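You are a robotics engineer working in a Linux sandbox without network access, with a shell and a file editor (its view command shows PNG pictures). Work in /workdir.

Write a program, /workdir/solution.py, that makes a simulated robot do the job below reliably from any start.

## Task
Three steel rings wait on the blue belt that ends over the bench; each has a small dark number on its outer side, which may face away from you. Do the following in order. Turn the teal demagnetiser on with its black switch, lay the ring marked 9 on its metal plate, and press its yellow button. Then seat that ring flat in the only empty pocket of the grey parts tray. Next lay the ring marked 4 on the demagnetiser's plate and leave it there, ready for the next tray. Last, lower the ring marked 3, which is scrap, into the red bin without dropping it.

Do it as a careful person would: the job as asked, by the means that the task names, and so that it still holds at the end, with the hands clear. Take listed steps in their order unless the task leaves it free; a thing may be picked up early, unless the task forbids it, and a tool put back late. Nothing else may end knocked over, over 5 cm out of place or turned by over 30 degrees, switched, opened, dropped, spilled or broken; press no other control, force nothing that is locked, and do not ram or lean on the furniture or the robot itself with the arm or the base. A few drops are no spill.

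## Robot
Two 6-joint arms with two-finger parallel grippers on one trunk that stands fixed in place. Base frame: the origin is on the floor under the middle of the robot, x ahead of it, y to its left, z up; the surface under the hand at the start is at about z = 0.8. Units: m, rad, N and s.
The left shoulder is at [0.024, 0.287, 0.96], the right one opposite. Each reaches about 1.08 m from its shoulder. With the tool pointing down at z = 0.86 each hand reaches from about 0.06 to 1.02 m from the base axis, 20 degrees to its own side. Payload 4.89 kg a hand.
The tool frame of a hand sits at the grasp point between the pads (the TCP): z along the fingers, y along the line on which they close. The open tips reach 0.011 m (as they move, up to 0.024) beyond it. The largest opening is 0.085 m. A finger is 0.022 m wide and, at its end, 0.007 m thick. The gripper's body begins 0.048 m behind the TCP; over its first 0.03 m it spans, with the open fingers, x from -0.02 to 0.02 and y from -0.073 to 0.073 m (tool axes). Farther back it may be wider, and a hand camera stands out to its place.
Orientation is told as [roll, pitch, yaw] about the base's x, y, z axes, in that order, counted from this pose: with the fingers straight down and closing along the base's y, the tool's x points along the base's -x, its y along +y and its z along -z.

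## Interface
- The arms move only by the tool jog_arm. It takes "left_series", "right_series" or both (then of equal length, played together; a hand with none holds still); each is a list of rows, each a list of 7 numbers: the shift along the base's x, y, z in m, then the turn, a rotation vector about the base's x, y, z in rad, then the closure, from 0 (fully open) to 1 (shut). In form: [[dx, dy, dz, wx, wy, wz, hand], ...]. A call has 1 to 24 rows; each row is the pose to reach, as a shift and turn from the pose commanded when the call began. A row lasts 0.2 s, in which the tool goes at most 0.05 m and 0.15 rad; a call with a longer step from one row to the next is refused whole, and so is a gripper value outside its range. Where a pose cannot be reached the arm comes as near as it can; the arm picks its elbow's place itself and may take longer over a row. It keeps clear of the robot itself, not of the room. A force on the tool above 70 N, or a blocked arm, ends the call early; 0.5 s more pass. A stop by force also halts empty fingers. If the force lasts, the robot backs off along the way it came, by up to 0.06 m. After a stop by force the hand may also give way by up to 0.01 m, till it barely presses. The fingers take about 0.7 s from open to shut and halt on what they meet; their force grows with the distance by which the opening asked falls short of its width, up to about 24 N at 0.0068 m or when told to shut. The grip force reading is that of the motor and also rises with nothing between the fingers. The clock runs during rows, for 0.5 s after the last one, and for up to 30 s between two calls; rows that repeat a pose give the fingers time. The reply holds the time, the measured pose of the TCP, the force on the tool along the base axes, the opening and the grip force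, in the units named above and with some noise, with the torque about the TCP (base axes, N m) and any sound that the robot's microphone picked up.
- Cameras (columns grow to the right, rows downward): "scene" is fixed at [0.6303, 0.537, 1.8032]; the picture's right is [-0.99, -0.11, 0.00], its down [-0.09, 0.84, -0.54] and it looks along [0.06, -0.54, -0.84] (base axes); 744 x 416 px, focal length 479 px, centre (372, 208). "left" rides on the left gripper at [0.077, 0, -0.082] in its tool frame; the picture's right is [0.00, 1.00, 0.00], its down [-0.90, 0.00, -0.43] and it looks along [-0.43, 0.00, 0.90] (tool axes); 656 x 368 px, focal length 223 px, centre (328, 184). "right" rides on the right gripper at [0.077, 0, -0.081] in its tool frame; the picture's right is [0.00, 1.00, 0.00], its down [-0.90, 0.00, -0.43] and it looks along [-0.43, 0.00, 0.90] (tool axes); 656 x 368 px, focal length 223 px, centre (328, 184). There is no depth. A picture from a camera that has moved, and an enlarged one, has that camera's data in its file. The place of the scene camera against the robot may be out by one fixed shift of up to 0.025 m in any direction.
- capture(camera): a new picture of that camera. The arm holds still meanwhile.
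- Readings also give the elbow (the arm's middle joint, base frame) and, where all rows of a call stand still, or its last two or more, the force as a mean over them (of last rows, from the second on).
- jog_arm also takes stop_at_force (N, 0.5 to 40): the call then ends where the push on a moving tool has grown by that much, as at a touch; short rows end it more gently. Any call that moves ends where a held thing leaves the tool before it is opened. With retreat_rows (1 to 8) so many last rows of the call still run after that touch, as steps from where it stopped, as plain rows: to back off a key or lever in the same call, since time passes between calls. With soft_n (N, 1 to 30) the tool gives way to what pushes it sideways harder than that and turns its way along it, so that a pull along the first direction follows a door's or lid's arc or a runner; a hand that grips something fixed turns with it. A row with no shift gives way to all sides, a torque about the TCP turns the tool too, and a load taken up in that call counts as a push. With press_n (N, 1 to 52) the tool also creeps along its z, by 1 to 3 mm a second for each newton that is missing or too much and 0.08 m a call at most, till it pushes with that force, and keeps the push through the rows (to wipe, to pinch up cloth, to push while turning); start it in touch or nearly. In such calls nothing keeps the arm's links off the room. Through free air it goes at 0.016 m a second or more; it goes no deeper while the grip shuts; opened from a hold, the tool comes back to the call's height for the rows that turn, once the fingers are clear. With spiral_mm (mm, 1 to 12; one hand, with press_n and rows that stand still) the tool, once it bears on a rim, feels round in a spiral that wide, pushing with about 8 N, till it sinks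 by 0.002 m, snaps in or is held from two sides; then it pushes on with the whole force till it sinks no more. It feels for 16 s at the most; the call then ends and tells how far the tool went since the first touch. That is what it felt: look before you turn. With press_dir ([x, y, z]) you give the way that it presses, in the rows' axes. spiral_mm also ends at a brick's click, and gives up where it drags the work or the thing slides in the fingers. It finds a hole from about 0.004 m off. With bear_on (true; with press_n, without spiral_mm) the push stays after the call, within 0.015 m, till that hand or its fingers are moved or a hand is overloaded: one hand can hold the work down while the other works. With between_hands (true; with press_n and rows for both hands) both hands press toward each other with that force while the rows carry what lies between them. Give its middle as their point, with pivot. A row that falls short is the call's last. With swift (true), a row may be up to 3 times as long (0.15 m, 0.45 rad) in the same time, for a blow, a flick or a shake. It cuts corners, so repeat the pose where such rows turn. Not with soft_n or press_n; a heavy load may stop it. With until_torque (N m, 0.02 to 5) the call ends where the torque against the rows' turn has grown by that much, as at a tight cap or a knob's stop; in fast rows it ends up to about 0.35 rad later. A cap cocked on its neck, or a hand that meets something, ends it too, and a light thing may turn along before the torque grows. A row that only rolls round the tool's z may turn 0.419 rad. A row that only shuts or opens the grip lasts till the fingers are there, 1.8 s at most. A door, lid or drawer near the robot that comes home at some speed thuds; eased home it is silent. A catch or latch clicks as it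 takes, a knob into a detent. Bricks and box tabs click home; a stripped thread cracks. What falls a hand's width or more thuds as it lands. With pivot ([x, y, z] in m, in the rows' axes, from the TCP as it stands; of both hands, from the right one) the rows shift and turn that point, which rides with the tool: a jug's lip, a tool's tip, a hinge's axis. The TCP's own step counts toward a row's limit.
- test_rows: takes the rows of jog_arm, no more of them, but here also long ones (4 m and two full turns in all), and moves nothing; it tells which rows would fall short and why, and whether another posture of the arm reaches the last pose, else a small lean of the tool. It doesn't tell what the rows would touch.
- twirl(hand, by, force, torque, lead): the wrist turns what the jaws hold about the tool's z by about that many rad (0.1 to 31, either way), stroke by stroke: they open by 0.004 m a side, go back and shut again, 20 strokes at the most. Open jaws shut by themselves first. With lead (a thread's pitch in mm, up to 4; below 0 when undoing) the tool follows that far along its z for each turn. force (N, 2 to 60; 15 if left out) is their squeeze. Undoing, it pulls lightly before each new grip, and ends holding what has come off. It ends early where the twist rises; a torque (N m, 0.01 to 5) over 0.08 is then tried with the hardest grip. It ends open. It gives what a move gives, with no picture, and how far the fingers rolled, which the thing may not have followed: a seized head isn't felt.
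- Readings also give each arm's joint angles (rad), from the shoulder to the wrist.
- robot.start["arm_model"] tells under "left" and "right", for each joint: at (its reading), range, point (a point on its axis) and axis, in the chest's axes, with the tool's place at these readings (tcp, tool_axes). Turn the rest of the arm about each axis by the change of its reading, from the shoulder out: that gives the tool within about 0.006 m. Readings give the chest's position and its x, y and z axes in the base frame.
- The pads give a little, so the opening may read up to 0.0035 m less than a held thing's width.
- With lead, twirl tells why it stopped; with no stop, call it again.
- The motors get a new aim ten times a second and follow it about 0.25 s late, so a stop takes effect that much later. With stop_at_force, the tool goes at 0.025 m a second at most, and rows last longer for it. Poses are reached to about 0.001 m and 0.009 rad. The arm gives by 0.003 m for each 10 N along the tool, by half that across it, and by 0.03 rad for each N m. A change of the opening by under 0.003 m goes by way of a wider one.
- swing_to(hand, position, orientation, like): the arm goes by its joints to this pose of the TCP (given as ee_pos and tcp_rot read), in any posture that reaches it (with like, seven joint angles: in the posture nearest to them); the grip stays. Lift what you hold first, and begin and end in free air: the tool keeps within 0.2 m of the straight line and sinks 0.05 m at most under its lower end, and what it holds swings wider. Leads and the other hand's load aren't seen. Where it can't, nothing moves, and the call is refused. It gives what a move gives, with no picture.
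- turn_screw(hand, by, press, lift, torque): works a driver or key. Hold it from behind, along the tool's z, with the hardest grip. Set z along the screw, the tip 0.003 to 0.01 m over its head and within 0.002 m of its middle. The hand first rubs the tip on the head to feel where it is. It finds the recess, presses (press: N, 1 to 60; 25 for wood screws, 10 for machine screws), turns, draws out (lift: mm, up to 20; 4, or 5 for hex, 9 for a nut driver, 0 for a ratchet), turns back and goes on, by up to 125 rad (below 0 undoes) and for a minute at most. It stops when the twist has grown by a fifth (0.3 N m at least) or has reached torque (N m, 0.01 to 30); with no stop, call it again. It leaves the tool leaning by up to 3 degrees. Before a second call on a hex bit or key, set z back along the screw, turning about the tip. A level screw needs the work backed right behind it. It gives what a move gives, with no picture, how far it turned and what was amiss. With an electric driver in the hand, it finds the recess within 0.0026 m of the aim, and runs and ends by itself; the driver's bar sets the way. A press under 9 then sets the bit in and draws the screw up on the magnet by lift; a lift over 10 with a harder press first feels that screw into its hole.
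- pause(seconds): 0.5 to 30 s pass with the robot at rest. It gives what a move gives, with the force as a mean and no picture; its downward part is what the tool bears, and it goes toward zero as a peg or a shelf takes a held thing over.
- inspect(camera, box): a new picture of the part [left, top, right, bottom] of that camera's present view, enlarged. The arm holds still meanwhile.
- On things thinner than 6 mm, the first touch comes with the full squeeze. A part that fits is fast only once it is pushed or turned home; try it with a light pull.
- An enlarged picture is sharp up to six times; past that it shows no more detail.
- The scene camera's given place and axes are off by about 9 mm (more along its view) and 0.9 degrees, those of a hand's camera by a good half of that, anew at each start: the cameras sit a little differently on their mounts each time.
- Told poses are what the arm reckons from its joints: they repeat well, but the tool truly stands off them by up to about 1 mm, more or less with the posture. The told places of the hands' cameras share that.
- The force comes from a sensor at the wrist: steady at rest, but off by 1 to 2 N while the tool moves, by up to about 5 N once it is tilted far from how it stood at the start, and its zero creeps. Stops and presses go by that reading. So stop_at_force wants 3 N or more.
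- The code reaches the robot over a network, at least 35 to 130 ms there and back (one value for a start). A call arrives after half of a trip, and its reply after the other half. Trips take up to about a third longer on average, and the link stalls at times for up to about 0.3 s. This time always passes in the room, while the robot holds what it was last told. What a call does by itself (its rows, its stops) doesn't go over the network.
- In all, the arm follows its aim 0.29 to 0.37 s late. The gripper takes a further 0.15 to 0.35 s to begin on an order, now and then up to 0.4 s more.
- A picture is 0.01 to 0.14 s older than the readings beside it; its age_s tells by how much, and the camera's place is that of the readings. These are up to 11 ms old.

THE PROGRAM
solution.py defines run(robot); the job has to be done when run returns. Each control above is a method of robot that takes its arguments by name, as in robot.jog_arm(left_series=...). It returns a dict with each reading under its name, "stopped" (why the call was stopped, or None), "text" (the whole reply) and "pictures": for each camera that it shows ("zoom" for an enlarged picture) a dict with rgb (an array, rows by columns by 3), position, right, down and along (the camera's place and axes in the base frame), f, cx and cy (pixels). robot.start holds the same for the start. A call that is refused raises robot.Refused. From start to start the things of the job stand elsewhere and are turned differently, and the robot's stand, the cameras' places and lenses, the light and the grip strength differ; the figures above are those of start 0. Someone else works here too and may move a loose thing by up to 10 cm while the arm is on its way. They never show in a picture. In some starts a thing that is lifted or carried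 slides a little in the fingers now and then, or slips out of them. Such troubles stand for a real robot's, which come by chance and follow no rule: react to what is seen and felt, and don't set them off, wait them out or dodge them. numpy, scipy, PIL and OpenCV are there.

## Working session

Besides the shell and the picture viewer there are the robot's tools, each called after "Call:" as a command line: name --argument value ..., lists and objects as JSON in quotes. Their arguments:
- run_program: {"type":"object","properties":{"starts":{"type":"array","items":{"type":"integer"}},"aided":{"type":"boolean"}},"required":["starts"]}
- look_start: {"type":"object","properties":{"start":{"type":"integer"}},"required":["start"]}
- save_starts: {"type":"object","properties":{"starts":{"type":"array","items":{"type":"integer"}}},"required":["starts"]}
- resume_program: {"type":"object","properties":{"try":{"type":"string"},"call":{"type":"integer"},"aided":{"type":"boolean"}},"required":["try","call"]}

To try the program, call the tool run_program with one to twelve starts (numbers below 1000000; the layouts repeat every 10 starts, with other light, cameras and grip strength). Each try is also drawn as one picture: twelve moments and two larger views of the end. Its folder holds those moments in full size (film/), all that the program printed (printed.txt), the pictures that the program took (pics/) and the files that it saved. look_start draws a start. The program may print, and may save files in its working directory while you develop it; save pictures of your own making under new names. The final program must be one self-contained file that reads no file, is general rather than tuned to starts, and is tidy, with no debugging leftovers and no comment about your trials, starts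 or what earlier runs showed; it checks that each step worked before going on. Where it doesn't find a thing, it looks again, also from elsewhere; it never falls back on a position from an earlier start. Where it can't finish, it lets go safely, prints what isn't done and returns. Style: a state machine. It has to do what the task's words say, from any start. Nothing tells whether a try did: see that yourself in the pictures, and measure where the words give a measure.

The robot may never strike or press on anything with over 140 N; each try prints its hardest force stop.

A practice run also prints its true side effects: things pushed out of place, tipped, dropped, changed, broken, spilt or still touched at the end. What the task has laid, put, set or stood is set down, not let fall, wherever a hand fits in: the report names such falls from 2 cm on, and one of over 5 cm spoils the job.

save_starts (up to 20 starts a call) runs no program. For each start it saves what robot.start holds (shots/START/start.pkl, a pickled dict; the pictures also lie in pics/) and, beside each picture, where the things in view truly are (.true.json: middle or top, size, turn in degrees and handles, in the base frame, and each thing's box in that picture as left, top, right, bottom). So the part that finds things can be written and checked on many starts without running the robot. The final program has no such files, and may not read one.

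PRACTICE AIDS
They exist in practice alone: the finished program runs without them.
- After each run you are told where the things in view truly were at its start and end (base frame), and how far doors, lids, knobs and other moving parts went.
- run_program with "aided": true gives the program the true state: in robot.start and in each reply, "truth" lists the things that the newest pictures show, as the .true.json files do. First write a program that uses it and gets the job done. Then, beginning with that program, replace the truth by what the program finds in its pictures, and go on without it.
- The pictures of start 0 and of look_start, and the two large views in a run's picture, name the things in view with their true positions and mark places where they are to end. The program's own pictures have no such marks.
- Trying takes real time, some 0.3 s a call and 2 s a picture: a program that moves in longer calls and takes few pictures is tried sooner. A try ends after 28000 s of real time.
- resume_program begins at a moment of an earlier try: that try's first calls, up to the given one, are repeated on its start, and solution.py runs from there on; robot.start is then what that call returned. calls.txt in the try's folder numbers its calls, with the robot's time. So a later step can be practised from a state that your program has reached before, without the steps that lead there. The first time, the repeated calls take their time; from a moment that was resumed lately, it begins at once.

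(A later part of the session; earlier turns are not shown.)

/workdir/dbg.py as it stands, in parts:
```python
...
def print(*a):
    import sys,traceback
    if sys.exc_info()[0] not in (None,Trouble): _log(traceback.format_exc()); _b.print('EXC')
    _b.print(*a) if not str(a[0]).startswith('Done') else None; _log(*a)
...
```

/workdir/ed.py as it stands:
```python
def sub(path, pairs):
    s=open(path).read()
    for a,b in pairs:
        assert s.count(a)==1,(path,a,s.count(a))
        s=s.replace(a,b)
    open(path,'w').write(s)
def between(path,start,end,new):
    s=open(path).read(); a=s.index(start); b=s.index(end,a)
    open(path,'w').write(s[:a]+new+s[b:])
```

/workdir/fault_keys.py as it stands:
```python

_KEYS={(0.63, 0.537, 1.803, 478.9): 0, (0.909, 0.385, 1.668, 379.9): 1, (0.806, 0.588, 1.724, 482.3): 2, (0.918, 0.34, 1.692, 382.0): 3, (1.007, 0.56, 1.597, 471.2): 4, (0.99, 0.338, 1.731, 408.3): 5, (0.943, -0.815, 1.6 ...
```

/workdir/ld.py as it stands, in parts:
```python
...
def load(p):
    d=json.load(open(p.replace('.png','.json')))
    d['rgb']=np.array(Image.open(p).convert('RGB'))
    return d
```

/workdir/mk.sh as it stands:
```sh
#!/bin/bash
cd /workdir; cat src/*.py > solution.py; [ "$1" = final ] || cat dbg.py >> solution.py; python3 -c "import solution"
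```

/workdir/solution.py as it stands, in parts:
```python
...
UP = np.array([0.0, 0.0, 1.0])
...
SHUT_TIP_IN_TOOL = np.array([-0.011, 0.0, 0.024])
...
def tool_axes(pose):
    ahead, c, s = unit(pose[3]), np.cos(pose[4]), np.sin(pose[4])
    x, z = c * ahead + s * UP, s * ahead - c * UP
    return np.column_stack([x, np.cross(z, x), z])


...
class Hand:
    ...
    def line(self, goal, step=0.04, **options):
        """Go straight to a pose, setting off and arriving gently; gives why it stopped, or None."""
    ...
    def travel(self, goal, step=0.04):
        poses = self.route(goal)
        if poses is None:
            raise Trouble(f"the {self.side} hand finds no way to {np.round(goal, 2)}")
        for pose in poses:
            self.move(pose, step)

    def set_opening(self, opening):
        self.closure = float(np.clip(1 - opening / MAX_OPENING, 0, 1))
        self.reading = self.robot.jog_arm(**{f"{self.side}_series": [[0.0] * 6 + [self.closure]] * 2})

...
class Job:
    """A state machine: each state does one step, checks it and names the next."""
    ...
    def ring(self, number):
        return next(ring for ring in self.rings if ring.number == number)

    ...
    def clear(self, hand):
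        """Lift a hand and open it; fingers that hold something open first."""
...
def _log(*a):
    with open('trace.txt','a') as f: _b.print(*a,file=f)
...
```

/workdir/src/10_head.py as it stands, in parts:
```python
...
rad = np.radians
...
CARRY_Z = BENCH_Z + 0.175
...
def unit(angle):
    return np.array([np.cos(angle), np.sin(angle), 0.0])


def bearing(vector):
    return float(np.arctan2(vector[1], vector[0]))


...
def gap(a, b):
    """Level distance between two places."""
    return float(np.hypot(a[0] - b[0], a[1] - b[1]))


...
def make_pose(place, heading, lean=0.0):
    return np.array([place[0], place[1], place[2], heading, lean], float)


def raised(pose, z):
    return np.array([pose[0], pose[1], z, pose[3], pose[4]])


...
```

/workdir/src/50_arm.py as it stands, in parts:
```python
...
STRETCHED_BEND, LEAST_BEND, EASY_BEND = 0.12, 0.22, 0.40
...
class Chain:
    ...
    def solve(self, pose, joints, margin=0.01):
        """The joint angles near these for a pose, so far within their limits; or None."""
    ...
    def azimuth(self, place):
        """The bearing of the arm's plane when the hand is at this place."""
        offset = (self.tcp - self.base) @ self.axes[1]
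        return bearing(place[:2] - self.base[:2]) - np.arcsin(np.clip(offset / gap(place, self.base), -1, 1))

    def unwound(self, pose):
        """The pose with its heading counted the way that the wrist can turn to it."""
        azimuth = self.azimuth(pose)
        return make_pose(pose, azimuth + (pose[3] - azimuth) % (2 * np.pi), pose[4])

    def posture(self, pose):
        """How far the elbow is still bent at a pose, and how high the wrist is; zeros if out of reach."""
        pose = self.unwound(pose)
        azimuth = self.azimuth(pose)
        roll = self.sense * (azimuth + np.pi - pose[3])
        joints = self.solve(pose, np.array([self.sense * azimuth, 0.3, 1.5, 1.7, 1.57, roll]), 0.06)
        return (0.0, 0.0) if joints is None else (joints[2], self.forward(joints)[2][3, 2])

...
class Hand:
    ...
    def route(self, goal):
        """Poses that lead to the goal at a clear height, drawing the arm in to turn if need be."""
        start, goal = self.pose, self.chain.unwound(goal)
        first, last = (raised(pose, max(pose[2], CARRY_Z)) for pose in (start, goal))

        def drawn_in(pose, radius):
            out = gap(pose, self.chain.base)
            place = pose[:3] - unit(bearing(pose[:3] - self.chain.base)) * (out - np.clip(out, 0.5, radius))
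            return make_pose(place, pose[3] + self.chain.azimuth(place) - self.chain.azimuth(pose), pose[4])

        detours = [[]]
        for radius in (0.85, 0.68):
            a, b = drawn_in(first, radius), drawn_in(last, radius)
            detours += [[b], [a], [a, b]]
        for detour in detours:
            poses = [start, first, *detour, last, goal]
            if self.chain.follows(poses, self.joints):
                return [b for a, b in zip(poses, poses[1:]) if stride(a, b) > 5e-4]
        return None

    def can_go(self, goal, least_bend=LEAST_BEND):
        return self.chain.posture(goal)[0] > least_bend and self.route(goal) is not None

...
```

Call:
run_program --starts '[2,10]'

```text
start 2: the program crashed; ended at 182 s after 97 calls; force stops 0; side effects: none; picture: runs/018_start2/film.png
truly, at the start (base frame, m): demagnetiser switch middle [0.772, 0.28, 0.862], turned to 0.0 degrees (shut 0.0, open 60.0); steel ring middle [1.107, -0.283, 0.893], turned 177.0 degrees; demagnetiser plate top [0.77, 0.15, 0.85], turned -90.0 degrees; demagnetiser pulse button middle [0.718, 0.268, 0.856], slid to -0.0 (shut 0.0, open 0.004); third tray pocket top [0.509, 0.107, 0.805], turned -90.0 degrees; steel ring middle [0.679, -0.269, 0.893], turned -86.0 degrees; steel ring middle [0.504, -0.257, 0.893], turned -167.0 degrees; reject bin top [0.314, -0.358, 0.804], turned 170.0 degrees; steel ring middle [0.509, 0.2, 0.818], turned -90.0 degrees; steel ring middle [0.509, 0.293, 0.818], turned -90.0 degrees; steel ring middle [0.602, 0.2, 0.818], turned -22.0 degrees; steel ring middle [0.602, 0.293, 0.818], turned -39.0 degrees; parts tray middle [0.555, 0.2, 0.809], turned -90.0 degrees; steel ring middle [0.602, 0.107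, 0.818], turned -90.0 degrees; bench scale tare button middle [0.474, 0.415, 0.819], slid to -0.0 (shut 0.0, open 0.002); bench scale middle [0.56, 0.47, 0.809], turned -90.0 degrees
truly, at the end (base frame, m): demagnetiser switch middle [0.772, 0.28, 0.862], turned to 0.0 degrees (shut 0.0, open 60.0); steel ring middle [1.168, -0.276, 0.893], turned -180.0 degrees; demagnetiser plate top [0.77, 0.15, 0.85], turned -90.0 degrees; demagnetiser pulse button middle [0.718, 0.268, 0.856], slid to -0.0 (shut 0.0, open 0.004); third tray pocket top [0.509, 0.107, 0.805], turned -90.0 degrees; steel ring middle [0.679, -0.269, 0.893], turned -86.0 degrees; steel ring middle [0.504, -0.257, 0.893], turned -167.0 degrees; reject bin top [0.314, -0.358, 0.804], turned 170.0 degrees; ramp roller middle [1.106, -0.441, 0.874], turned to 0.0 degrees (shut 0.0, open 360.0); ramp roller middle [1.088, -0.441, 0.871], turned to 0.0 degrees (shut 0.0, open 360.0); ramp roller middle [1.079, -0.441, 0.869], turned to 0.0 degrees (shut 0.0, open 360.0); ramp roller middle [1.069, -0.441, 0.867], turned to 0.0 degrees (shut 0.0, open 360.0); ramp roller middle [1.06, -0.441, 0.866], turned to 0.0 degrees (shut 0.0, open 360.0); ramp roller middle [1.051, -0.441, 0.864], turned to 0.0 degrees (shut 0.0, open 360.0); ramp roller middle [1.042, -0.441, 0.862], turned to 0.0 degrees (shut 0.0, open 360.0); ramp roller middle [1.033, -0.441, 0.861], turned to 0.0 degrees (shut 0.0, open 360.0)
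truly, parts that move: demagnetiser switch turns from 0 (shut) to 60 (open) degrees: 0 at the start, 0 to 0 on the way, 0 at the end; demagnetiser pulse button slides from 0 (shut) to 4 (open) mm: -0 at the start, -0 to -0 on the way, -0 at the end; bench scale tare button slides from 0 (shut) to 2 (open) mm: -0 at the start, -0 to -0 on the way, -0 at the end; ramp roller turns from 0 (shut) to 360 (open) degrees: 0 at the start, 0 to 0 on the way, 0 at the end; ramp roller turns from 0 (shut) to 360 (open) degrees: 0 at the start, 0 to 0 on the way, 0 at the end; ramp roller turns from 0 (shut) to 360 (open) degrees: 0 at the start, 0 to 0 on the way, 0 at the end; ramp roller turns from 0 (shut) to 360 (open) degrees: 0 at the start, 0 to 0 on the way, 0 at the end; ramp roller turns from 0 (shut) to 360 (open) degrees: 0 at the start, 0 to 0 on the way, 0 at the end
[ 1.157 -0.282  0.905] -> [ 1.082 -0.283  0.905] 0.1 False
[ 1.164 -0.28   0.905] -> [ 1.087 -0.28   0.905] 0.1 False
draw_nearer: an unread ring is out of reach
[ 1.164 -0.276  0.905] -> [ 1.164 -0.277  0.904] 0.1 True
found [ 1.163 -0.276  0.905]
draw_nearer: an unread ring is out of reach
[ 1.167 -0.276  0.905] -> [ 1.168 -0.276  0.904] 0.2 True
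Traceback (most recent call last):
  File "solution.py", line 1787, in run
    if ring.lost: job.tray=Tray(None,0,[]); job.search(ring); print('found',ring.seen.top.round(3))
                                            ~~~~~~~~~~^^^^^^
  File "solution.py", line 1738, in g
    t=_time.process_time(); r=f(self,*a,**k)
                              ~^^^^^^^^^^^^^
  File "solution.py", line 1328, in search
    self.use(hand)
    ~~~~~~~~^^^^^^
  File "solution.py", line 1138, in use
    self.park(self.left if hand is self.right else self.right)
    ~~~~~~~~~^^^^^^^^^^^^^^^^^^^^^^^^^^^^^^^^^^^^^^^^^^^^^^^^^
  File "solution.py", line 1135, in park
    hand.travel(home, 0.048)
    ~~~~~~~~~~~^^^^^^^^^^^^^
  File "solution.py", line 895, in travel
    raise Trouble(f"the {self.side} hand finds no way to {np.round(goal, 2)}")
<run_path>.Trouble: the right hand finds no way to [ 0.5  -0.42  1.16  3.14  0.  ]

start 10: the program crashed; ended at 91 s after 50 calls; force stops 0; side effects: none; picture: runs/018_start10/film.png
truly, at the start (base frame, m): demagnetiser switch middle [0.822, 0.33, 0.862], turned to 0.0 degrees (shut 0.0, open 60.0); steel ring middle [1.081, -0.205, 0.893], turned 82.0 degrees; demagnetiser plate top [0.82, 0.2, 0.85], turned -90.0 degrees; demagnetiser pulse button middle [0.768, 0.318, 0.856], slid to -0.0 (shut 0.0, open 0.004); third tray pocket top [0.559, 0.157, 0.805], turned -90.0 degrees; steel ring middle [0.745, -0.216, 0.893], turned 111.0 degrees; steel ring middle [0.581, -0.218, 0.893], turned 106.0 degrees; reject bin top [0.323, -0.296, 0.804], turned -154.0 degrees; steel ring middle [0.559, 0.25, 0.818], turned -90.0 degrees; steel ring middle [0.559, 0.343, 0.818], turned -90.0 degrees; parts tray middle [0.605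, 0.25, 0.809], turned -90.0 degrees; steel ring middle [0.652, 0.25, 0.818], turned -22.0 degrees; steel ring middle [0.652, 0.343, 0.818], turned -39.0 degrees; steel ring middle [0.652, 0.157, 0.818], turned -90.0 degrees; bench scale tare button middle [0.524, 0.465, 0.819], slid to -0.0 (shut 0.0, open 0.002); reject bin middle [0.323, -0.296, 0.862], turned -154.0 degrees
truly, at the end (base frame, m): demagnetiser switch middle [0.822, 0.33, 0.862], turned to 0.0 degrees (shut 0.0, open 60.0); steel ring middle [1.149, -0.223, 0.893], turned 82.0 degrees; demagnetiser plate top [0.82, 0.2, 0.85], turned -90.0 degrees; demagnetiser pulse button middle [0.768, 0.318, 0.856], slid to -0.0 (shut 0.0, open 0.004); third tray pocket top [0.559, 0.157, 0.805], turned -90.0 degrees; steel ring middle [0.745, -0.216, 0.893], turned 111.0 degrees; steel ring middle [0.581, -0.218, 0.893], turned 106.0 degrees; ramp roller middle [1.138, -0.391, 0.871], turned to 0.0 degrees (shut 0.0, open 360.0); ramp roller middle [1.147, -0.391, 0.872], turned to 0.0 degrees (shut 0.0, open 360.0); ramp roller middle [1.129, -0.391, 0.869], turned to 0.0 degrees (shut 0.0, open 360.0); ramp roller middle [1.156, -0.391, 0.874], turned to 0.0 degrees (shut 0.0, open 360.0); ramp roller middle [1.119, -0.391, 0.867], turned to 0.0 degrees (shut 0.0, open 360.0); ramp roller middle [1.11, -0.391, 0.866], turned to 0.0 degrees (shut 0.0, open 360.0); ramp roller middle [1.101, -0.391, 0.864], turned to 0.0 degrees (shut 0.0, open 360.0); bench scale tare button middle [0.524, 0.465, 0.819], slid to -0.0 (shut 0.0, open 0.002); steel ring middle [0.559, 0.343, 0.818], turned -90.0 degrees
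truly, parts that move: demagnetiser switch turns from 0 (shut) to 60 (open) degrees: 0 at the start, 0 to 0 on the way, 0 at the end; demagnetiser pulse button slides from 0 (shut) to 4 (open) mm: -0 at the start, -0 to -0 on the way, -0 at the end; bench scale tare button slides from 0 (shut) to 2 (open) mm: -0 at the start, -0 to -0 on the way, -0 at the end; ramp roller turns from 0 (shut) to 360 (open) degrees: 0 at the start, 0 to 0 on the way, 0 at the end; ramp roller turns from 0 (shut) to 360 (open) degrees: 0 at the start, 0 to 0 on the way, 0 at the end; ramp roller turns from 0 (shut) to 360 (open) degrees: 0 at the start, 0 to 0 on the way, 0 at the end; ramp roller turns from 0 (shut) to 360 (open) degrees: 0 at the start, 0 to 0 on the way, 0 at the end; ramp roller turns from 0 (shut) to 360 (open) degrees: 0 at the start, 0 to 0 on the way, 0 at the end
[ 1.141 -0.221  0.905] -> [ 1.071 -0.221  0.905] 0.1 False
draw_nearer: an unread ring is out of reach
[ 1.15  -0.222  0.905] -> [ 1.15  -0.222  0.905] 0.2 True
Traceback (most recent call last):
  File "solution.py", line 1787, in run
    if ring.lost: job.tray=Tray(None,0,[]); job.search(ring); print('found',ring.seen.top.round(3))
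                                            ~~~~~~~~~~^^^^^^
  File "solution.py", line 1738, in g
    t=_time.process_time(); r=f(self,*a,**k)
                              ~^^^^^^^^^^^^^
  File "solution.py", line 1328, in search
    self.use(hand)
    ~~~~~~~~^^^^^^
  File "solution.py", line 1138, in use
    self.park(self.left if hand is self.right else self.right)
    ~~~~~~~~~^^^^^^^^^^^^^^^^^^^^^^^^^^^^^^^^^^^^^^^^^^^^^^^^^
  File "solution.py", line 1135, in park
    hand.travel(home, 0.048)
    ~~~~~~~~~~~^^^^^^^^^^^^^
  File "solution.py", line 895, in travel
    raise Trouble(f"the {self.side} hand finds no way to {np.round(goal, 2)}")
<run_path>.Trouble: the right hand finds no way to [ 0.5  -0.42  1.16  3.14  0.  ]
```

```bash
cd /workdir && tail -9 runs/018_start10/trace.txt | cut -c1-170; tail -12 runs/018_start10/calls.txt; ls runs/018_start10/pics/*.json | tail -5; for f in $(ls runs/018_start10/pics/*.json | tail -3); do cat $f; echo; done; tail -12 runs/018_start2/trace.txt | cut -c1-170; tail -8 runs/018_start2/calls.txt
```

```text
   . jog r t=74 [0.9974 -0.2238 0.9064 | 19 52.0] F[-1.  -0.7  3.8] M[-0.04  0.32  0.08] op 0.0000 {'stop_at_force': 5}   
   . jog r t=78 [1.0844 -0.2243 0.9065 | 19 52.2] F[-3.7  0.1  4.3] M[-0.08  0.26  0.03] op 0.0000 {'stop_at_force': 25}   
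   . jog r t=80 [1.0751 -0.2244 0.9063 | 19 51.9] F[ 0.1 -0.4  3.3] M[-0.04  0.37  0.08] op 0.0000    
   . jog r t=82 [1.0753 -0.2246 0.9755 | 19 51.8] F[-0.1 -0.4  2.3] M[-0.01  0.25  0.07] op 0.0000    
   . set_opening r t=84 (0.085,) -> 0.0853 grip 0.0 F[-0.1 -0.5  2.9] 
   . sight (1.1499 -0.2223 0.9049 y82 t0.1) 
   . sight (1.1503 -0.2225 0.9048 y82 t0.2) 
draw_nearer: an unread ring is out of reach
[ 1.15  -0.222  0.905] -> [ 1.15  -0.222  0.905] 0.2 True
39 69.6 s jog_arm
40 73.5 s jog_arm
41 77.9 s jog_arm
42 79.6 s jog_arm
43 81.7 s jog_arm
44 83.9 s jog_arm
45 83.9 s inspect
46 86.1 s jog_arm
47 88.4 s jog_arm
48 89.4 s jog_arm
49 89.4 s inspect
50 91.3 s jog_arm
runs/018_start10/pics/032_zoom.json
runs/018_start10/pics/036_zoom.json
runs/018_start10/pics/045_zoom.json
runs/018_start10/pics/058_zoom.json
runs/018_start10/pics/063_zoom.json
{"position": [1.0298, -0.2262, 1.0854], "right": [0.312, -0.95, 0.0013], "down": [-0.8736, -0.2876, -0.3925], "along": [0.3733, 0.1213, -0.9197], "f": 565.7, "cx": 314.0, "cy": 38.1, "age_s": 0.043}
{"position": [1.0598, -0.2289, 1.0855], "right": [0.3198, -0.9474, 0.0041], "down": [-0.8466, -0.2878, -0.4476], "along": [0.4253, 0.1397, -0.8942], "f": 689.3, "cx": 256.9, "cy": 163.9, "age_s": 0.031}
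{"position": [1.1013, -0.2345, 1.0601], "right": [0.3149, -0.9491, -0.002], "down": [-0.812, -0.2683, -0.5184], "along": [0.4914, 0.1649, -0.8552], "f": 512.6, "cx": 316.5, "cy": 36.8, "age_s": 0.023}
   . search (1.1633 -0.2765 0.9051 y-179 t0.2) cpu 2.4
found [ 1.163 -0.276  0.905]
   . set_opening r t=162 (0.0,) -> 0.0000 grip 26.5 F[-0.4 -0.1  0.8] 
   . jog r t=166 [1.0898 -0.2800 0.9068 | 16 52.1] F[-0.3 -0.4  0.9] M[-0.02  0.08  0.06] op 0.0000 {'stop_at_force': 5}   
   . jog r t=167 [1.1027 -0.2802 0.9071 | 16 52.1] F[-3.9 -0.9  1.7] M[ 0.01 -0.01  0.04] op 0.0000 {'stop_at_force': 25}   
   . jog r t=169 [1.0941 -0.2801 0.9063 | 16 52.1] F[-0.4 -0.2  1. ] M[-0.03  0.09  0.03] op 0.0000    
   . jog r t=171 [1.0940 -0.2801 0.9748 | 16 52.1] F[-1.1 -0.4  0.5] M[-0.02 -0.01  0.01] op 0.0000    
   . set_opening r t=173 (0.085,) -> 0.0853 grip 0.0 F[-0.8 -0.3  0.5] 
   . sight (1.1673 -0.2764 0.9051 y-180 t0.1) 
   . sight (1.1677 -0.2763 0.9041 y-180 t0.2) 
draw_nearer: an unread ring is out of reach
[ 1.167 -0.276  0.905] -> [ 1.168 -0.276  0.904] 0.2 True
90 171.2 s jog_arm
91 173.4 s jog_arm
92 173.4 s inspect
93 175.9 s jog_arm
94 178.5 s jog_arm
95 179.5 s jog_arm
96 179.6 s inspect
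97 181.5 s jog_arm
```

```bash
cd /workdir && python3 - <<'E'
from ed import sub
sub('src/50_arm.py',[("""        start, goal = self.pose, self.chain.unwound(goal)
        first, last = (raised(pose, max(pose[2], CARRY_Z)) for pose in (start, goal))

        def drawn_in(pose, radius):
            out = gap(pose, self.chain.base)
            place = pose[:3] - unit(bearing(pose[:3] - self.chain.base)) * (out - np.clip(out, 0.5, radius))
            return make_pose(place, pose[3] + self.chain.azimuth(place) - self.chain.azimuth(pose), pose[4])

        detours = [[]]
""","""        def drawn_in(pose, radius):
            out = gap(pose, self.chain.base)
            place = pose[:3] - unit(bearing(pose[:3] - self.chain.base)) * (out - np.clip(out, 0.5, radius))
            return make_pose(place, pose[3] + self.chain.azimuth(place) - self.chain.azimuth(pose), pose[4])

        def over(pose):
            high = raised(pose, max(pose[2], CARRY_Z))
            stretched = gap(pose, self.chain.base) > 0.85 and self.chain.posture(high)[0] < 1.5 * STRETCHED_BEND
            return drawn_in(high, gap(pose, self.chain.base) - 0.01) if stretched else high

        start, goal = self.pose, self.chain.unwound(goal)
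        first, last, detours = over(start), over(goal), [[]]
""")])
E
./mk.sh final && cat > an21.py <<'E'
import numpy as np, solution as S, pickle,glob
np.set_printoptions(precision=3,suppress=True)
st=pickle.load(open(sorted(glob.glob('shots/*/start.pkl'))[0],'rb'))
class R: start=st
class H(S.Hand):
    pose=None; joints=None
h=H(R,'right'); ch=h.chain
home=S.make_pose((0.5,-0.42,1.16),np.pi)
for y in (-0.2,-0.28):
  for x in np.arange(1.115,1.145,0.002):
    for z in (0.918,0.953,0.975):
        c=np.array([x,y,z]); p=S.make_pose(c,ch.azimuth(c)+S.rad(15),S.HOOK_LEAN); az=ch.azimuth(c)
        j=ch.solve(p,np.array([ch.sense*az,0.3,1.5,1.7,1.57,ch.sense*(az+np.pi-p[3])]))
        if j is None or j[2]>0.2: continue
        res=[]
        for err in (0,0.002):
            h.pose=p+[err,0,0,0,0]; h.joints=j
            res.append((h.route(home) is not None, h.can_go(p,S.STRETCHED_BEND)))
        print(y,round(x,3),z,round(j[2],3),res)
E
python3 an21.py
```

```text
-0.2 1.117 0.953 0.191 [(True, True), (True, True)]
-0.2 1.117 0.975 0.151 [(True, True), (True, True)]
-0.2 1.119 0.918 0.169 [(True, True), (True, True)]
-0.2 1.119 0.953 0.136 [(True, True), (True, True)]
-0.2 1.119 0.975 0.08 [(True, False), (True, False)]
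-0.2 1.121 0.918 0.087 [(True, False), (True, False)]
-0.28 1.129 0.975 0.193 [(True, True), (True, True)]
-0.28 1.131 0.953 0.179 [(True, True), (True, True)]
-0.28 1.131 0.975 0.137 [(True, True), (True, True)]
-0.28 1.133 0.918 0.156 [(True, True), (True, True)]
-0.28 1.133 0.953 0.12 [(True, np.False_), (True, np.False_)]
-0.28 1.135 0.918 0.057 [(True, False), (True, False)]
```

```bash
cd /workdir && cat > fault2.py <<'E'

_PUSH={2:1.166,12:1.135,0:1.113,10:1.152,14:1.145}
def _faults2():
    st={'to':None}
    init=Job.__init__
    def __init__(self,robot):
        init(self,robot)
        p=robot.start['pictures']['scene']
        key=tuple(round(float(x),3) for x in p['position'])+(round(float(p['f']),1),)
        st['to']=_PUSH.get(_KEYS.get(key)); _log('push to',st['to'])
    Job.__init__=__init__
    pu=Job.pick_up
    def pick_up(self,ring,transfer):
        if st['to']:
            h=self.right; hd=h.chain.azimuth(ring.seen.top)+rad(15)
            p=make_pose(ring.seen.top-0.062*unit(0)+0.025*UP,hd,rad(51)); p[:3]-=tool_axes(p)@SHUT_TIP_IN_TOOL
            h.travel(p); h.set_opening(0.0); h.line(raised(h.pose,h.pose[2]-0.046),0.003,stop_at_force=5)
            h.line(h.pose+[st['to']-ring.seen.top[0]+0.009,0,0,0,0],0.005,stop_at_force=25); st['to']=None
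            h.line(h.pose-[0.01,0,0,0,0],0.01); self.clear(h); _log('PUSHED')
        return pu(self,ring,transfer)
    Job.pick_up=pick_up
_faults2()
E
./mk.sh && cat fault_keys.py fault2.py >> solution.py && python3 -c "import solution"
```

```text
(no output)
```

Call:
run_program --starts '[2,10,0,14]'

```text
start 2: the program ran to its end; ended at 369 s after 220 calls; force stops 0; side effects: none; picture: runs/019_start2/film.png
truly, at the start (base frame, m): demagnetiser switch middle [0.772, 0.28, 0.862], turned to 0.0 degrees (shut 0.0, open 60.0); steel ring middle [1.107, -0.283, 0.893], turned 177.0 degrees; demagnetiser plate top [0.77, 0.15, 0.85], turned -90.0 degrees; demagnetiser pulse button middle [0.718, 0.268, 0.856], slid to -0.0 (shut 0.0, open 0.004); third tray pocket top [0.509, 0.107, 0.805], turned -90.0 degrees; steel ring middle [0.679, -0.269, 0.893], turned -86.0 degrees; steel ring middle [0.504, -0.257, 0.893], turned -167.0 degrees; reject bin top [0.314, -0.358, 0.804], turned 170.0 degrees; steel ring middle [0.509, 0.2, 0.818], turned -90.0 degrees; steel ring middle [0.509, 0.293, 0.818], turned -90.0 degrees; steel ring middle [0.602, 0.2, 0.818], turned -22.0 degrees; steel ring middle [0.602, 0.293, 0.818], turned -39.0 degrees; parts tray middle [0.555, 0.2, 0.809], turned -90.0 degrees; steel ring middle [0.602, 0.107, 0.818], turned -90.0 degrees; bench scale tare button middle [0.474, 0.415, 0.819], slid to -0.0 (shut 0.0, open 0.002); bench scale middle [0.56, 0.47, 0.809], turned -90.0 degrees
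truly, at the end (base frame, m): demagnetiser switch middle [0.772, 0.28, 0.862], turned to 60.0 degrees (shut 0.0, open 60.0); steel ring middle [0.509, 0.107, 0.818], turned -139.0 degrees; demagnetiser plate top [0.77, 0.15, 0.85], turned -90.0 degrees; demagnetiser pulse button middle [0.718, 0.268, 0.856], slid to -0.0 (shut 0.0, open 0.004); third tray pocket top [0.509, 0.107, 0.805], turned -90.0 degrees; steel ring middle [0.769, 0.148, 0.863], turned -86.0 degrees; steel ring middle [0.298, -0.355, 0.817], turned -167.0 degrees; reject bin top [0.314, -0.358, 0.804], turned 170.0 degrees; bench scale middle [0.56, 0.47, 0.809], turned -90.0 degrees; steel ring middle [0.509, 0.293, 0.818], turned -90.0 degrees; reject bin middle [0.314, -0.358, 0.862], turned 170.0 degrees; steel ring middle [0.602, 0.293, 0.818], turned -39.0 degrees; height gauge lever middle [0.598, -0.743, 0.938], turned to -0.0 degrees (shut 0.0, open 60.0); steel ring middle [0.509, 0.2, 0.818], turned -90.0 degrees; steel ring middle [0.602, 0.2, 0.818], turned -22.0 degrees; parts tray middle [0.555, 0.2, 0.809], turned -90.0 degrees
truly, parts that move: demagnetiser switch turns from 0 (shut) to 60 (open) degrees: 0 at the start, 0 to 60 on the way, 60 at the end; demagnetiser pulse button slides from 0 (shut) to 4 (open) mm: -0 at the start, -0 to 3.4 on the way, -0 at the end; bench scale tare button slides from 0 (shut) to 2 (open) mm: -0 at the start, -0 to -0 on the way, -0 at the end; height gauge lever turns from 0 (shut) to 60 (open) degrees: -0 at the start, -0 to -0 on the way, -0 at the end; ramp roller turns from 0 (shut) to 360 (open) degrees: 0 at the start, 0 to 0 on the way, 0 at the end; ramp roller turns from 0 (shut) to 360 (open) degrees: 0 at the start, 0 to 0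 on the way, 0 at the end; ramp roller turns from 0 (shut) to 360 (open) degrees: 0 at the start, 0 to 0 on the way, 0 at the end; ramp roller turns from 0 (shut) to 360 (open) degrees: 0 at the start, 0 to 0 on the way, 0 at the end
lay_first_ring: ring 9 is not where it was
The job is done.

start 10: the program ran to its end; ended at 368 s after 220 calls; force stops 0; side effects: none; picture: runs/019_start10/film.png
truly, at the start (base frame, m): demagnetiser switch middle [0.822, 0.33, 0.862], turned to 0.0 degrees (shut 0.0, open 60.0); steel ring middle [1.081, -0.205, 0.893], turned 82.0 degrees; demagnetiser plate top [0.82, 0.2, 0.85], turned -90.0 degrees; demagnetiser pulse button middle [0.768, 0.318, 0.856], slid to -0.0 (shut 0.0, open 0.004); third tray pocket top [0.559, 0.157, 0.805], turned -90.0 degrees; steel ring middle [0.745, -0.216, 0.893], turned 111.0 degrees; steel ring middle [0.581, -0.218, 0.893], turned 106.0 degrees; reject bin top [0.323, -0.296, 0.804], turned -154.0 degrees; steel ring middle [0.559, 0.25, 0.818], turned -90.0 degrees; steel ring middle [0.559, 0.343, 0.818], turned -90.0 degrees; parts tray middle [0.605, 0.25, 0.809], turned -90.0 degrees; steel ring middle [0.652, 0.25, 0.818], turned -22.0 degrees; steel ring middle [0.652, 0.343, 0.818], turned -39.0 degrees; steel ring middle [0.652, 0.157, 0.818], turned -90.0 degrees; bench scale tare button middle [0.524, 0.465, 0.819], slid to -0.0 (shut 0.0, open 0.002); reject bin middle [0.323, -0.296, 0.862], turned -154.0 degrees
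truly, at the end (base frame, m): demagnetiser switch middle [0.822, 0.33, 0.862], turned to 60.0 degrees (shut 0.0, open 60.0); steel ring middle [0.558, 0.157, 0.818], turned 123.0 degrees; demagnetiser plate top [0.82, 0.2, 0.85], turned -90.0 degrees; demagnetiser pulse button middle [0.768, 0.318, 0.856], slid to -0.0 (shut 0.0, open 0.004); third tray pocket top [0.559, 0.157, 0.805], turned -90.0 degrees; steel ring middle [0.819, 0.198, 0.863], turned 111.0 degrees; steel ring middle [0.304, -0.304, 0.817], turned 107.0 degrees; reject bin top [0.323, -0.296, 0.804], turned -154.0 degrees; bench scale tare button middle [0.524, 0.465, 0.819], slid to -0.0 (shut 0.0, open 0.002); steel ring middle [0.559, 0.343, 0.818], turned -90.0 degrees; bench scale middle [0.61, 0.52, 0.809], turned -90.0 degrees; reject bin middle [0.323, -0.296, 0.862], turned -154.0 degrees; height gauge lever middle [0.648, -0.693, 0.938], turned to -0.0 degrees (shut 0.0, open 60.0); steel ring middle [0.652, 0.343, 0.818], turned -39.0 degrees; steel ring middle [0.559, 0.25, 0.818], turned -90.0 degrees; parts tray middle [0.605, 0.25, 0.809], turned -90.0 degrees
truly, parts that move: demagnetiser switch turns from 0 (shut) to 60 (open) degrees: 0 at the start, 0 to 60 on the way, 60 at the end; demagnetiser pulse button slides from 0 (shut) to 4 (open) mm: -0 at the start, -0 to 3.5 on the way, -0 at the end; bench scale tare button slides from 0 (shut) to 2 (open) mm: -0 at the start, -0 to -0 on the way, -0 at the end; height gauge lever turns from 0 (shut) to 60 (open) degrees: -0 at the start, -0 to -0 on the way, -0 at the end; ramp roller turns from 0 (shut) to 360 (open) degrees: 0 at the start, 0 to 0 on the way, 0 at the end; ramp roller turns from 0 (shut) to 360 (open)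 degrees: 0 at the start, 0 to 0 on the way, 0 at the end; ramp roller turns from 0 (shut) to 360 (open) degrees: 0 at the start, 0 to 0 on the way, 0 at the end; ramp roller turns from 0 (shut) to 360 (open) degrees: 0 at the start, 0 to 0 on the way, 0 at the end
lay_first_ring: ring 9 is not where it was
The job is done.

start 0: the program ran to its end; ended at 363 s after 227 calls; force stops 0; side effects: none; picture: runs/019_start0/film.png
truly, at the start (base frame, m): demagnetiser switch middle [0.822, 0.33, 0.862], turned to 0.0 degrees (shut 0.0, open 60.0); steel ring middle [1.081, -0.205, 0.893], turned 83.0 degrees; demagnetiser plate top [0.82, 0.2, 0.85], turned -90.0 degrees; demagnetiser pulse button middle [0.768, 0.318, 0.856], slid to -0.0 (shut 0.0, open 0.004); third tray pocket top [0.559, 0.157, 0.805], turned -90.0 degrees; steel ring middle [0.745, -0.216, 0.893], turned 111.0 degrees; steel ring middle [0.581, -0.218, 0.893], turned 106.0 degrees; reject bin top [0.323, -0.296, 0.804], turned -154.0 degrees; reject bin middle [0.323, -0.296, 0.862], turned -154.0 degrees; steel ring middle [0.559, 0.25, 0.818], turned -90.0 degrees
truly, at the end (base frame, m): demagnetiser switch middle [0.822, 0.33, 0.862], turned to 60.0 degrees (shut 0.0, open 60.0); steel ring middle [0.559, 0.157, 0.818], turned 82.0 degrees; demagnetiser plate top [0.82, 0.2, 0.85], turned -90.0 degrees; demagnetiser pulse button middle [0.768, 0.318, 0.856], slid to -0.0 (shut 0.0, open 0.004); third tray pocket top [0.559, 0.157, 0.805], turned -90.0 degrees; steel ring middle [0.82, 0.201, 0.863], turned 111.0 degrees; steel ring middle [0.305, -0.302, 0.817], turned 107.0 degrees; reject bin top [0.323, -0.296, 0.804], turned -154.0 degrees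; steel ring middle [0.559, 0.343, 0.818], turned -90.0 degrees; bench scale middle [0.61, 0.52, 0.809], turned -90.0 degrees; reject bin middle [0.323, -0.296, 0.862], turned -154.0 degrees; height gauge lever middle [0.648, -0.693, 0.938], turned to -0.0 degrees (shut 0.0, open 60.0); steel ring middle [0.652, 0.343, 0.818], turned -39.0 degrees; steel ring middle [0.559, 0.25, 0.818], turned -90.0 degrees; parts tray middle [0.605, 0.25, 0.809], turned -90.0 degrees; steel ring middle [0.652, 0.25, 0.818], turned -22.0 degrees
truly, parts that move: demagnetiser switch turns from 0 (shut) to 60 (open) degrees: 0 at the start, 0 to 60 on the way, 60 at the end; demagnetiser pulse button slides from 0 (shut) to 4 (open) mm: -0 at the start, -0 to 3.4 on the way, -0 at the end; height gauge lever turns from 0 (shut) to 60 (open) degrees: -0 at the start, -0 to -0 on the way, -0 at the end; gauge platen slides from 0 (shut) to 55 (open) mm: -0 at the start, -0 to -0 on the way, -0 at the end; height gauge zero button slides from 0 (shut) to 4 (open) mm: -0 at the start, -0 to -0 on the way, -0 at the end; bench scale tare button slides from 0 (shut) to 2 (open) mm: -0 at the start, -0 to -0 on the way, -0 at the end; ramp roller turns from 0 (shut) to 360 (open) degrees: 0 at the start, 0 to 0 on the way, 0 at the end; ramp roller turns from 0 (shut) to 360 (open) degrees: 0 at the start, 0 to 0 on the way, 0 at the end
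lay_first_ring: ring 9 is not where it was
The job is done.

start 14: the program ran to its end; ended at 359 s after 217 calls; force stops 0; side effects: none; picture: runs/019_start14/film.png
truly, at the start (base frame, m): demagnetiser switch middle [0.822, 0.23, 0.862], turned to 0.0 degrees (shut 0.0, open 60.0); steel ring middle [1.05, -0.312, 0.893], turned 53.0 degrees; demagnetiser plate top [0.82, 0.1, 0.85], turned -90.0 degrees; demagnetiser pulse button middle [0.768, 0.218, 0.856], slid to -0.0 (shut 0.0, open 0.004); third tray pocket top [0.559, 0.057, 0.805], turned -90.0 degrees; steel ring middle [0.78, -0.314, 0.893], turned -98.0 degrees; steel ring middle [0.561, -0.291, 0.893], turned -56.0 degrees; reject bin top [0.336, -0.42, 0.804], turned -134.0 degrees; steel ring middle [0.559, 0.15, 0.818], turned -90.0 degrees; steel ring middle [0.559, 0.243, 0.818], turned -90.0 degrees; steel ring middle [0.652, 0.15, 0.818], turned -22.0 degrees; parts tray middle [0.605, 0.15, 0.809], turned -90.0 degrees; steel ring middle [0.652, 0.243, 0.818], turned -39.0 degrees; steel ring middle [0.652, 0.057, 0.818], turned -90.0 degrees; bench scale tare button middle [0.524, 0.365, 0.819], slid to -0.0 (shut 0.0, open 0.002); reject bin middle [0.336, -0.42, 0.862], turned -134.0 degrees
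truly, at the end (base frame, m): demagnetiser switch middle [0.822, 0.23, 0.862], turned to 60.0 degrees (shut 0.0, open 60.0); steel ring middle [0.559, 0.058, 0.818], turned 66.0 degrees; demagnetiser plate top [0.82, 0.1, 0.85], turned -90.0 degrees; demagnetiser pulse button middle [0.768, 0.218, 0.856], slid to -0.0 (shut 0.0, open 0.004); third tray pocket top [0.559, 0.057, 0.805], turned -90.0 degrees; steel ring middle [0.821, 0.101, 0.863], turned -98.0 degrees; steel ring middle [0.322, -0.433, 0.817], turned 21.0 degrees; reject bin top [0.336, -0.42, 0.804], turned -134.0 degrees; bench scale tare button middle [0.524, 0.365, 0.819], slid to -0.0 (shut 0.0, open 0.002); reject bin middle [0.336, -0.42, 0.862], turned -134.0 degrees; bench scale middle [0.61, 0.42, 0.809], turned -90.0 degrees; steel ring middle [0.559, 0.243, 0.818], turned -90.0 degrees; steel ring middle [0.652, 0.243, 0.818], turned -39.0 degrees; steel ring middle [0.559, 0.15, 0.818], turned -90.0 degrees
truly, parts that move: demagnetiser switch turns from 0 (shut) to 60 (open) degrees: 0 at the start, 0 to 60 on the way, 60 at the end; demagnetiser pulse button slides from 0 (shut) to 4 (open) mm: -0 at the start, -0 to 3.4 on the way, -0 at the end; bench scale tare button slides from 0 (shut) to 2 (open) mm: -0 at the start, -0 to -0 on the way, -0 at the end; ramp roller turns from 0 (shut) to 360 (open) degrees: 0 at the start, 0 to 0 on the way, 0 at the end; ramp roller turns from 0 (shut) to 360 (open) degrees: 0 at the start, 0 to 0 on the way, 0 at the end; ramp roller turns from 0 (shut) to 360 (open) degrees: 0 at the start, 0 to 0 on the way, 0 at the end; ramp roller turns from 0 (shut) to 360 (open) degrees: 0 at the start, 0 to 0 on the way, 0 at the end; ramp roller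 turns from 0 (shut) to 360 (open) degrees: 0 at the start, 0 to 0 on the way, 0 at the end
lay_first_ring: ring 9 is not where it was
The job is done.
```

```bash
cd /workdir && for s in 2 10 0 14; do echo == $s; sed -n '/PUSHED/,/Done: lay ring 9/p' runs/019_start$s/trace.txt | grep -E "search|plan|stop_at_force': 20" | cut -c1-130; done
```

```text
== 2
   . search (1.1650 -0.2827 0.9064 y176 t0.1) cpu 2.4
   . plan the plate None 
   . plan the belt None 
   . jog r t=170 [1.0546 -0.2868 0.9255 | 15 49.5] F[4.5 0.5 5.1] M[ 0.01 -0.03 -0.02] op 0.0000 {'stop_at_force': 20}   
   . plan the plate right pick 25 lean 45 drop 70 
== 10
   . search (1.1520 -0.2065 0.9060 y82 t0.1) cpu 2.5
   . plan the plate None 
   . jog r t=172 [1.0421 -0.2100 0.9248 | 19 49.3] F[4.8 0.3 6.6] M[-0.01  0.22  0.03] op 0.0000 {'stop_at_force': 20}   
   . plan the plate right pick 30 lean 45 drop 70 cpu 1.7
== 0
   . search (1.1139 -0.2060 0.9057 y83 t0.0) cpu 3.6
   . plan the plate None cpu 1.3
   . jog r t=174 [1.0132 -0.2096 0.9210 | 19 48.9] F[2.1 1.5 0.8] M[ 0.07 -0.46 -0.25] op 0.0000 {'stop_at_force': 20}   
   . plan the plate right pick 45 lean 40 drop 45 
== 14
   . search (1.1451 -0.3122 0.9064 y55 t0.1) cpu 2.3
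   . plan the plate None 
   . jog r t=161 [1.0442 -0.3144 0.9214 | 14 49.1] F[7.1 1.2 4.8] M[-0.08  0.1  -0.11] op 0.0000 {'stop_at_force': 20}   
   . plan the plate right pick 30 lean 40 drop 40 
```

View /workdir/runs/019_start2/film.png

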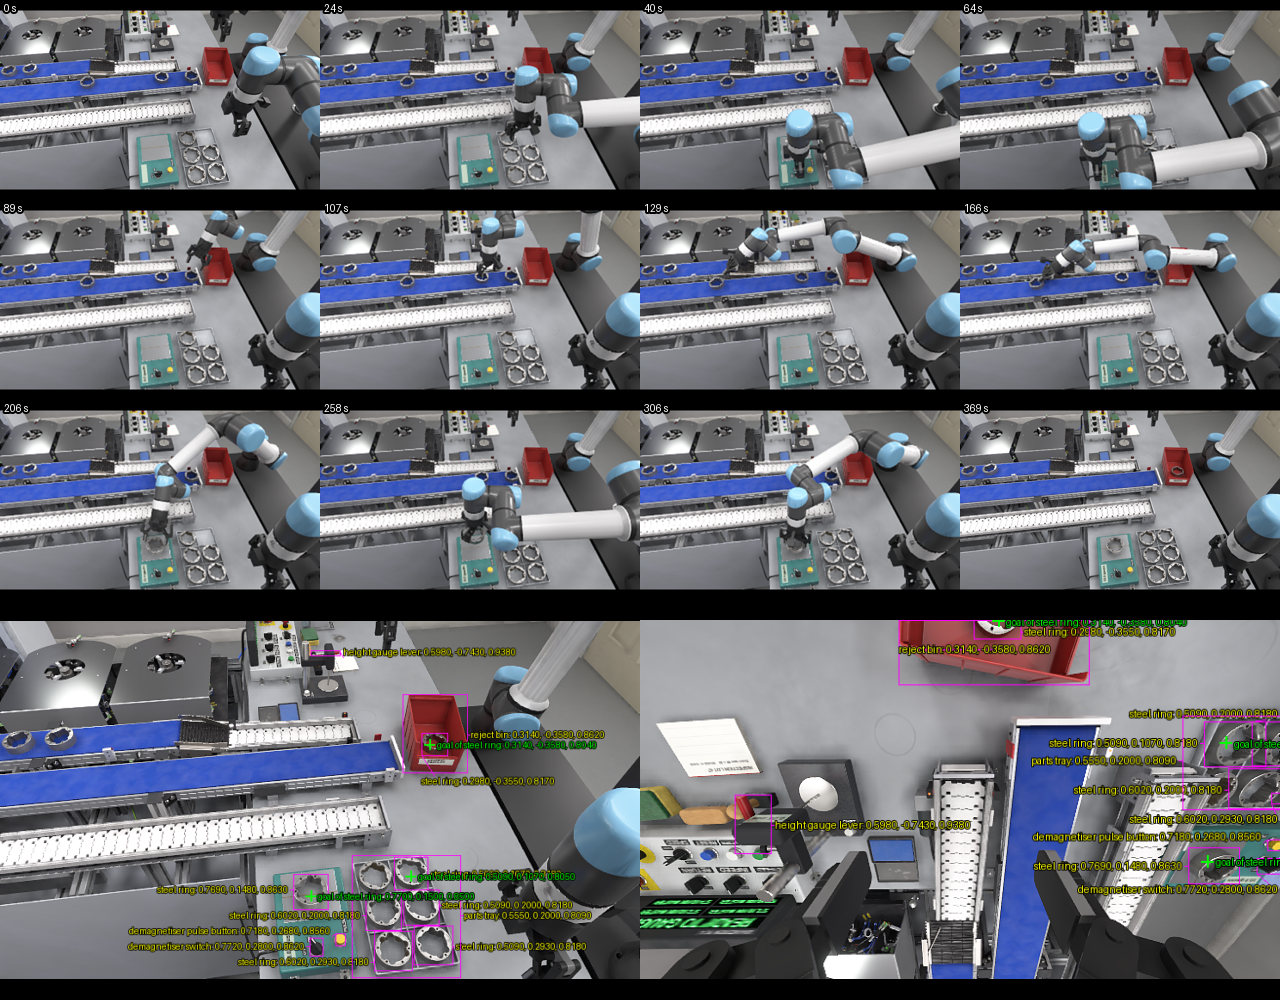

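```bash
cd /workdir && cat mk.sh && ./mk.sh final && wc -l solution.py && awk 'length>116' solution.py | wc -l; grep -n -i -E "dbg|fault|trace|debug|open\(|imwrite|pickle|truth|TODO|start [0-9]|trial" solution.py | head -20; python3 -m pyflakes solution.py 2>&1 | head
```

```text
#!/bin/bash
cd /workdir; cat src/*.py > solution.py; [ "$1" = final ] || cat dbg.py >> solution.py; python3 -c "import solution"
1721 solution.py
0
962:    likeness: dict = field(default_factory=lambda: dict.fromkeys(STROKES, 0.0))
963:    searched: np.ndarray = field(default_factory=lambda: np.zeros(len(SECTORS), bool))
964:    hindered: list = field(default_factory=list)
1352:                read.setdefault(digit, []).append(ring)
python3.13: No module named pyflakes
```

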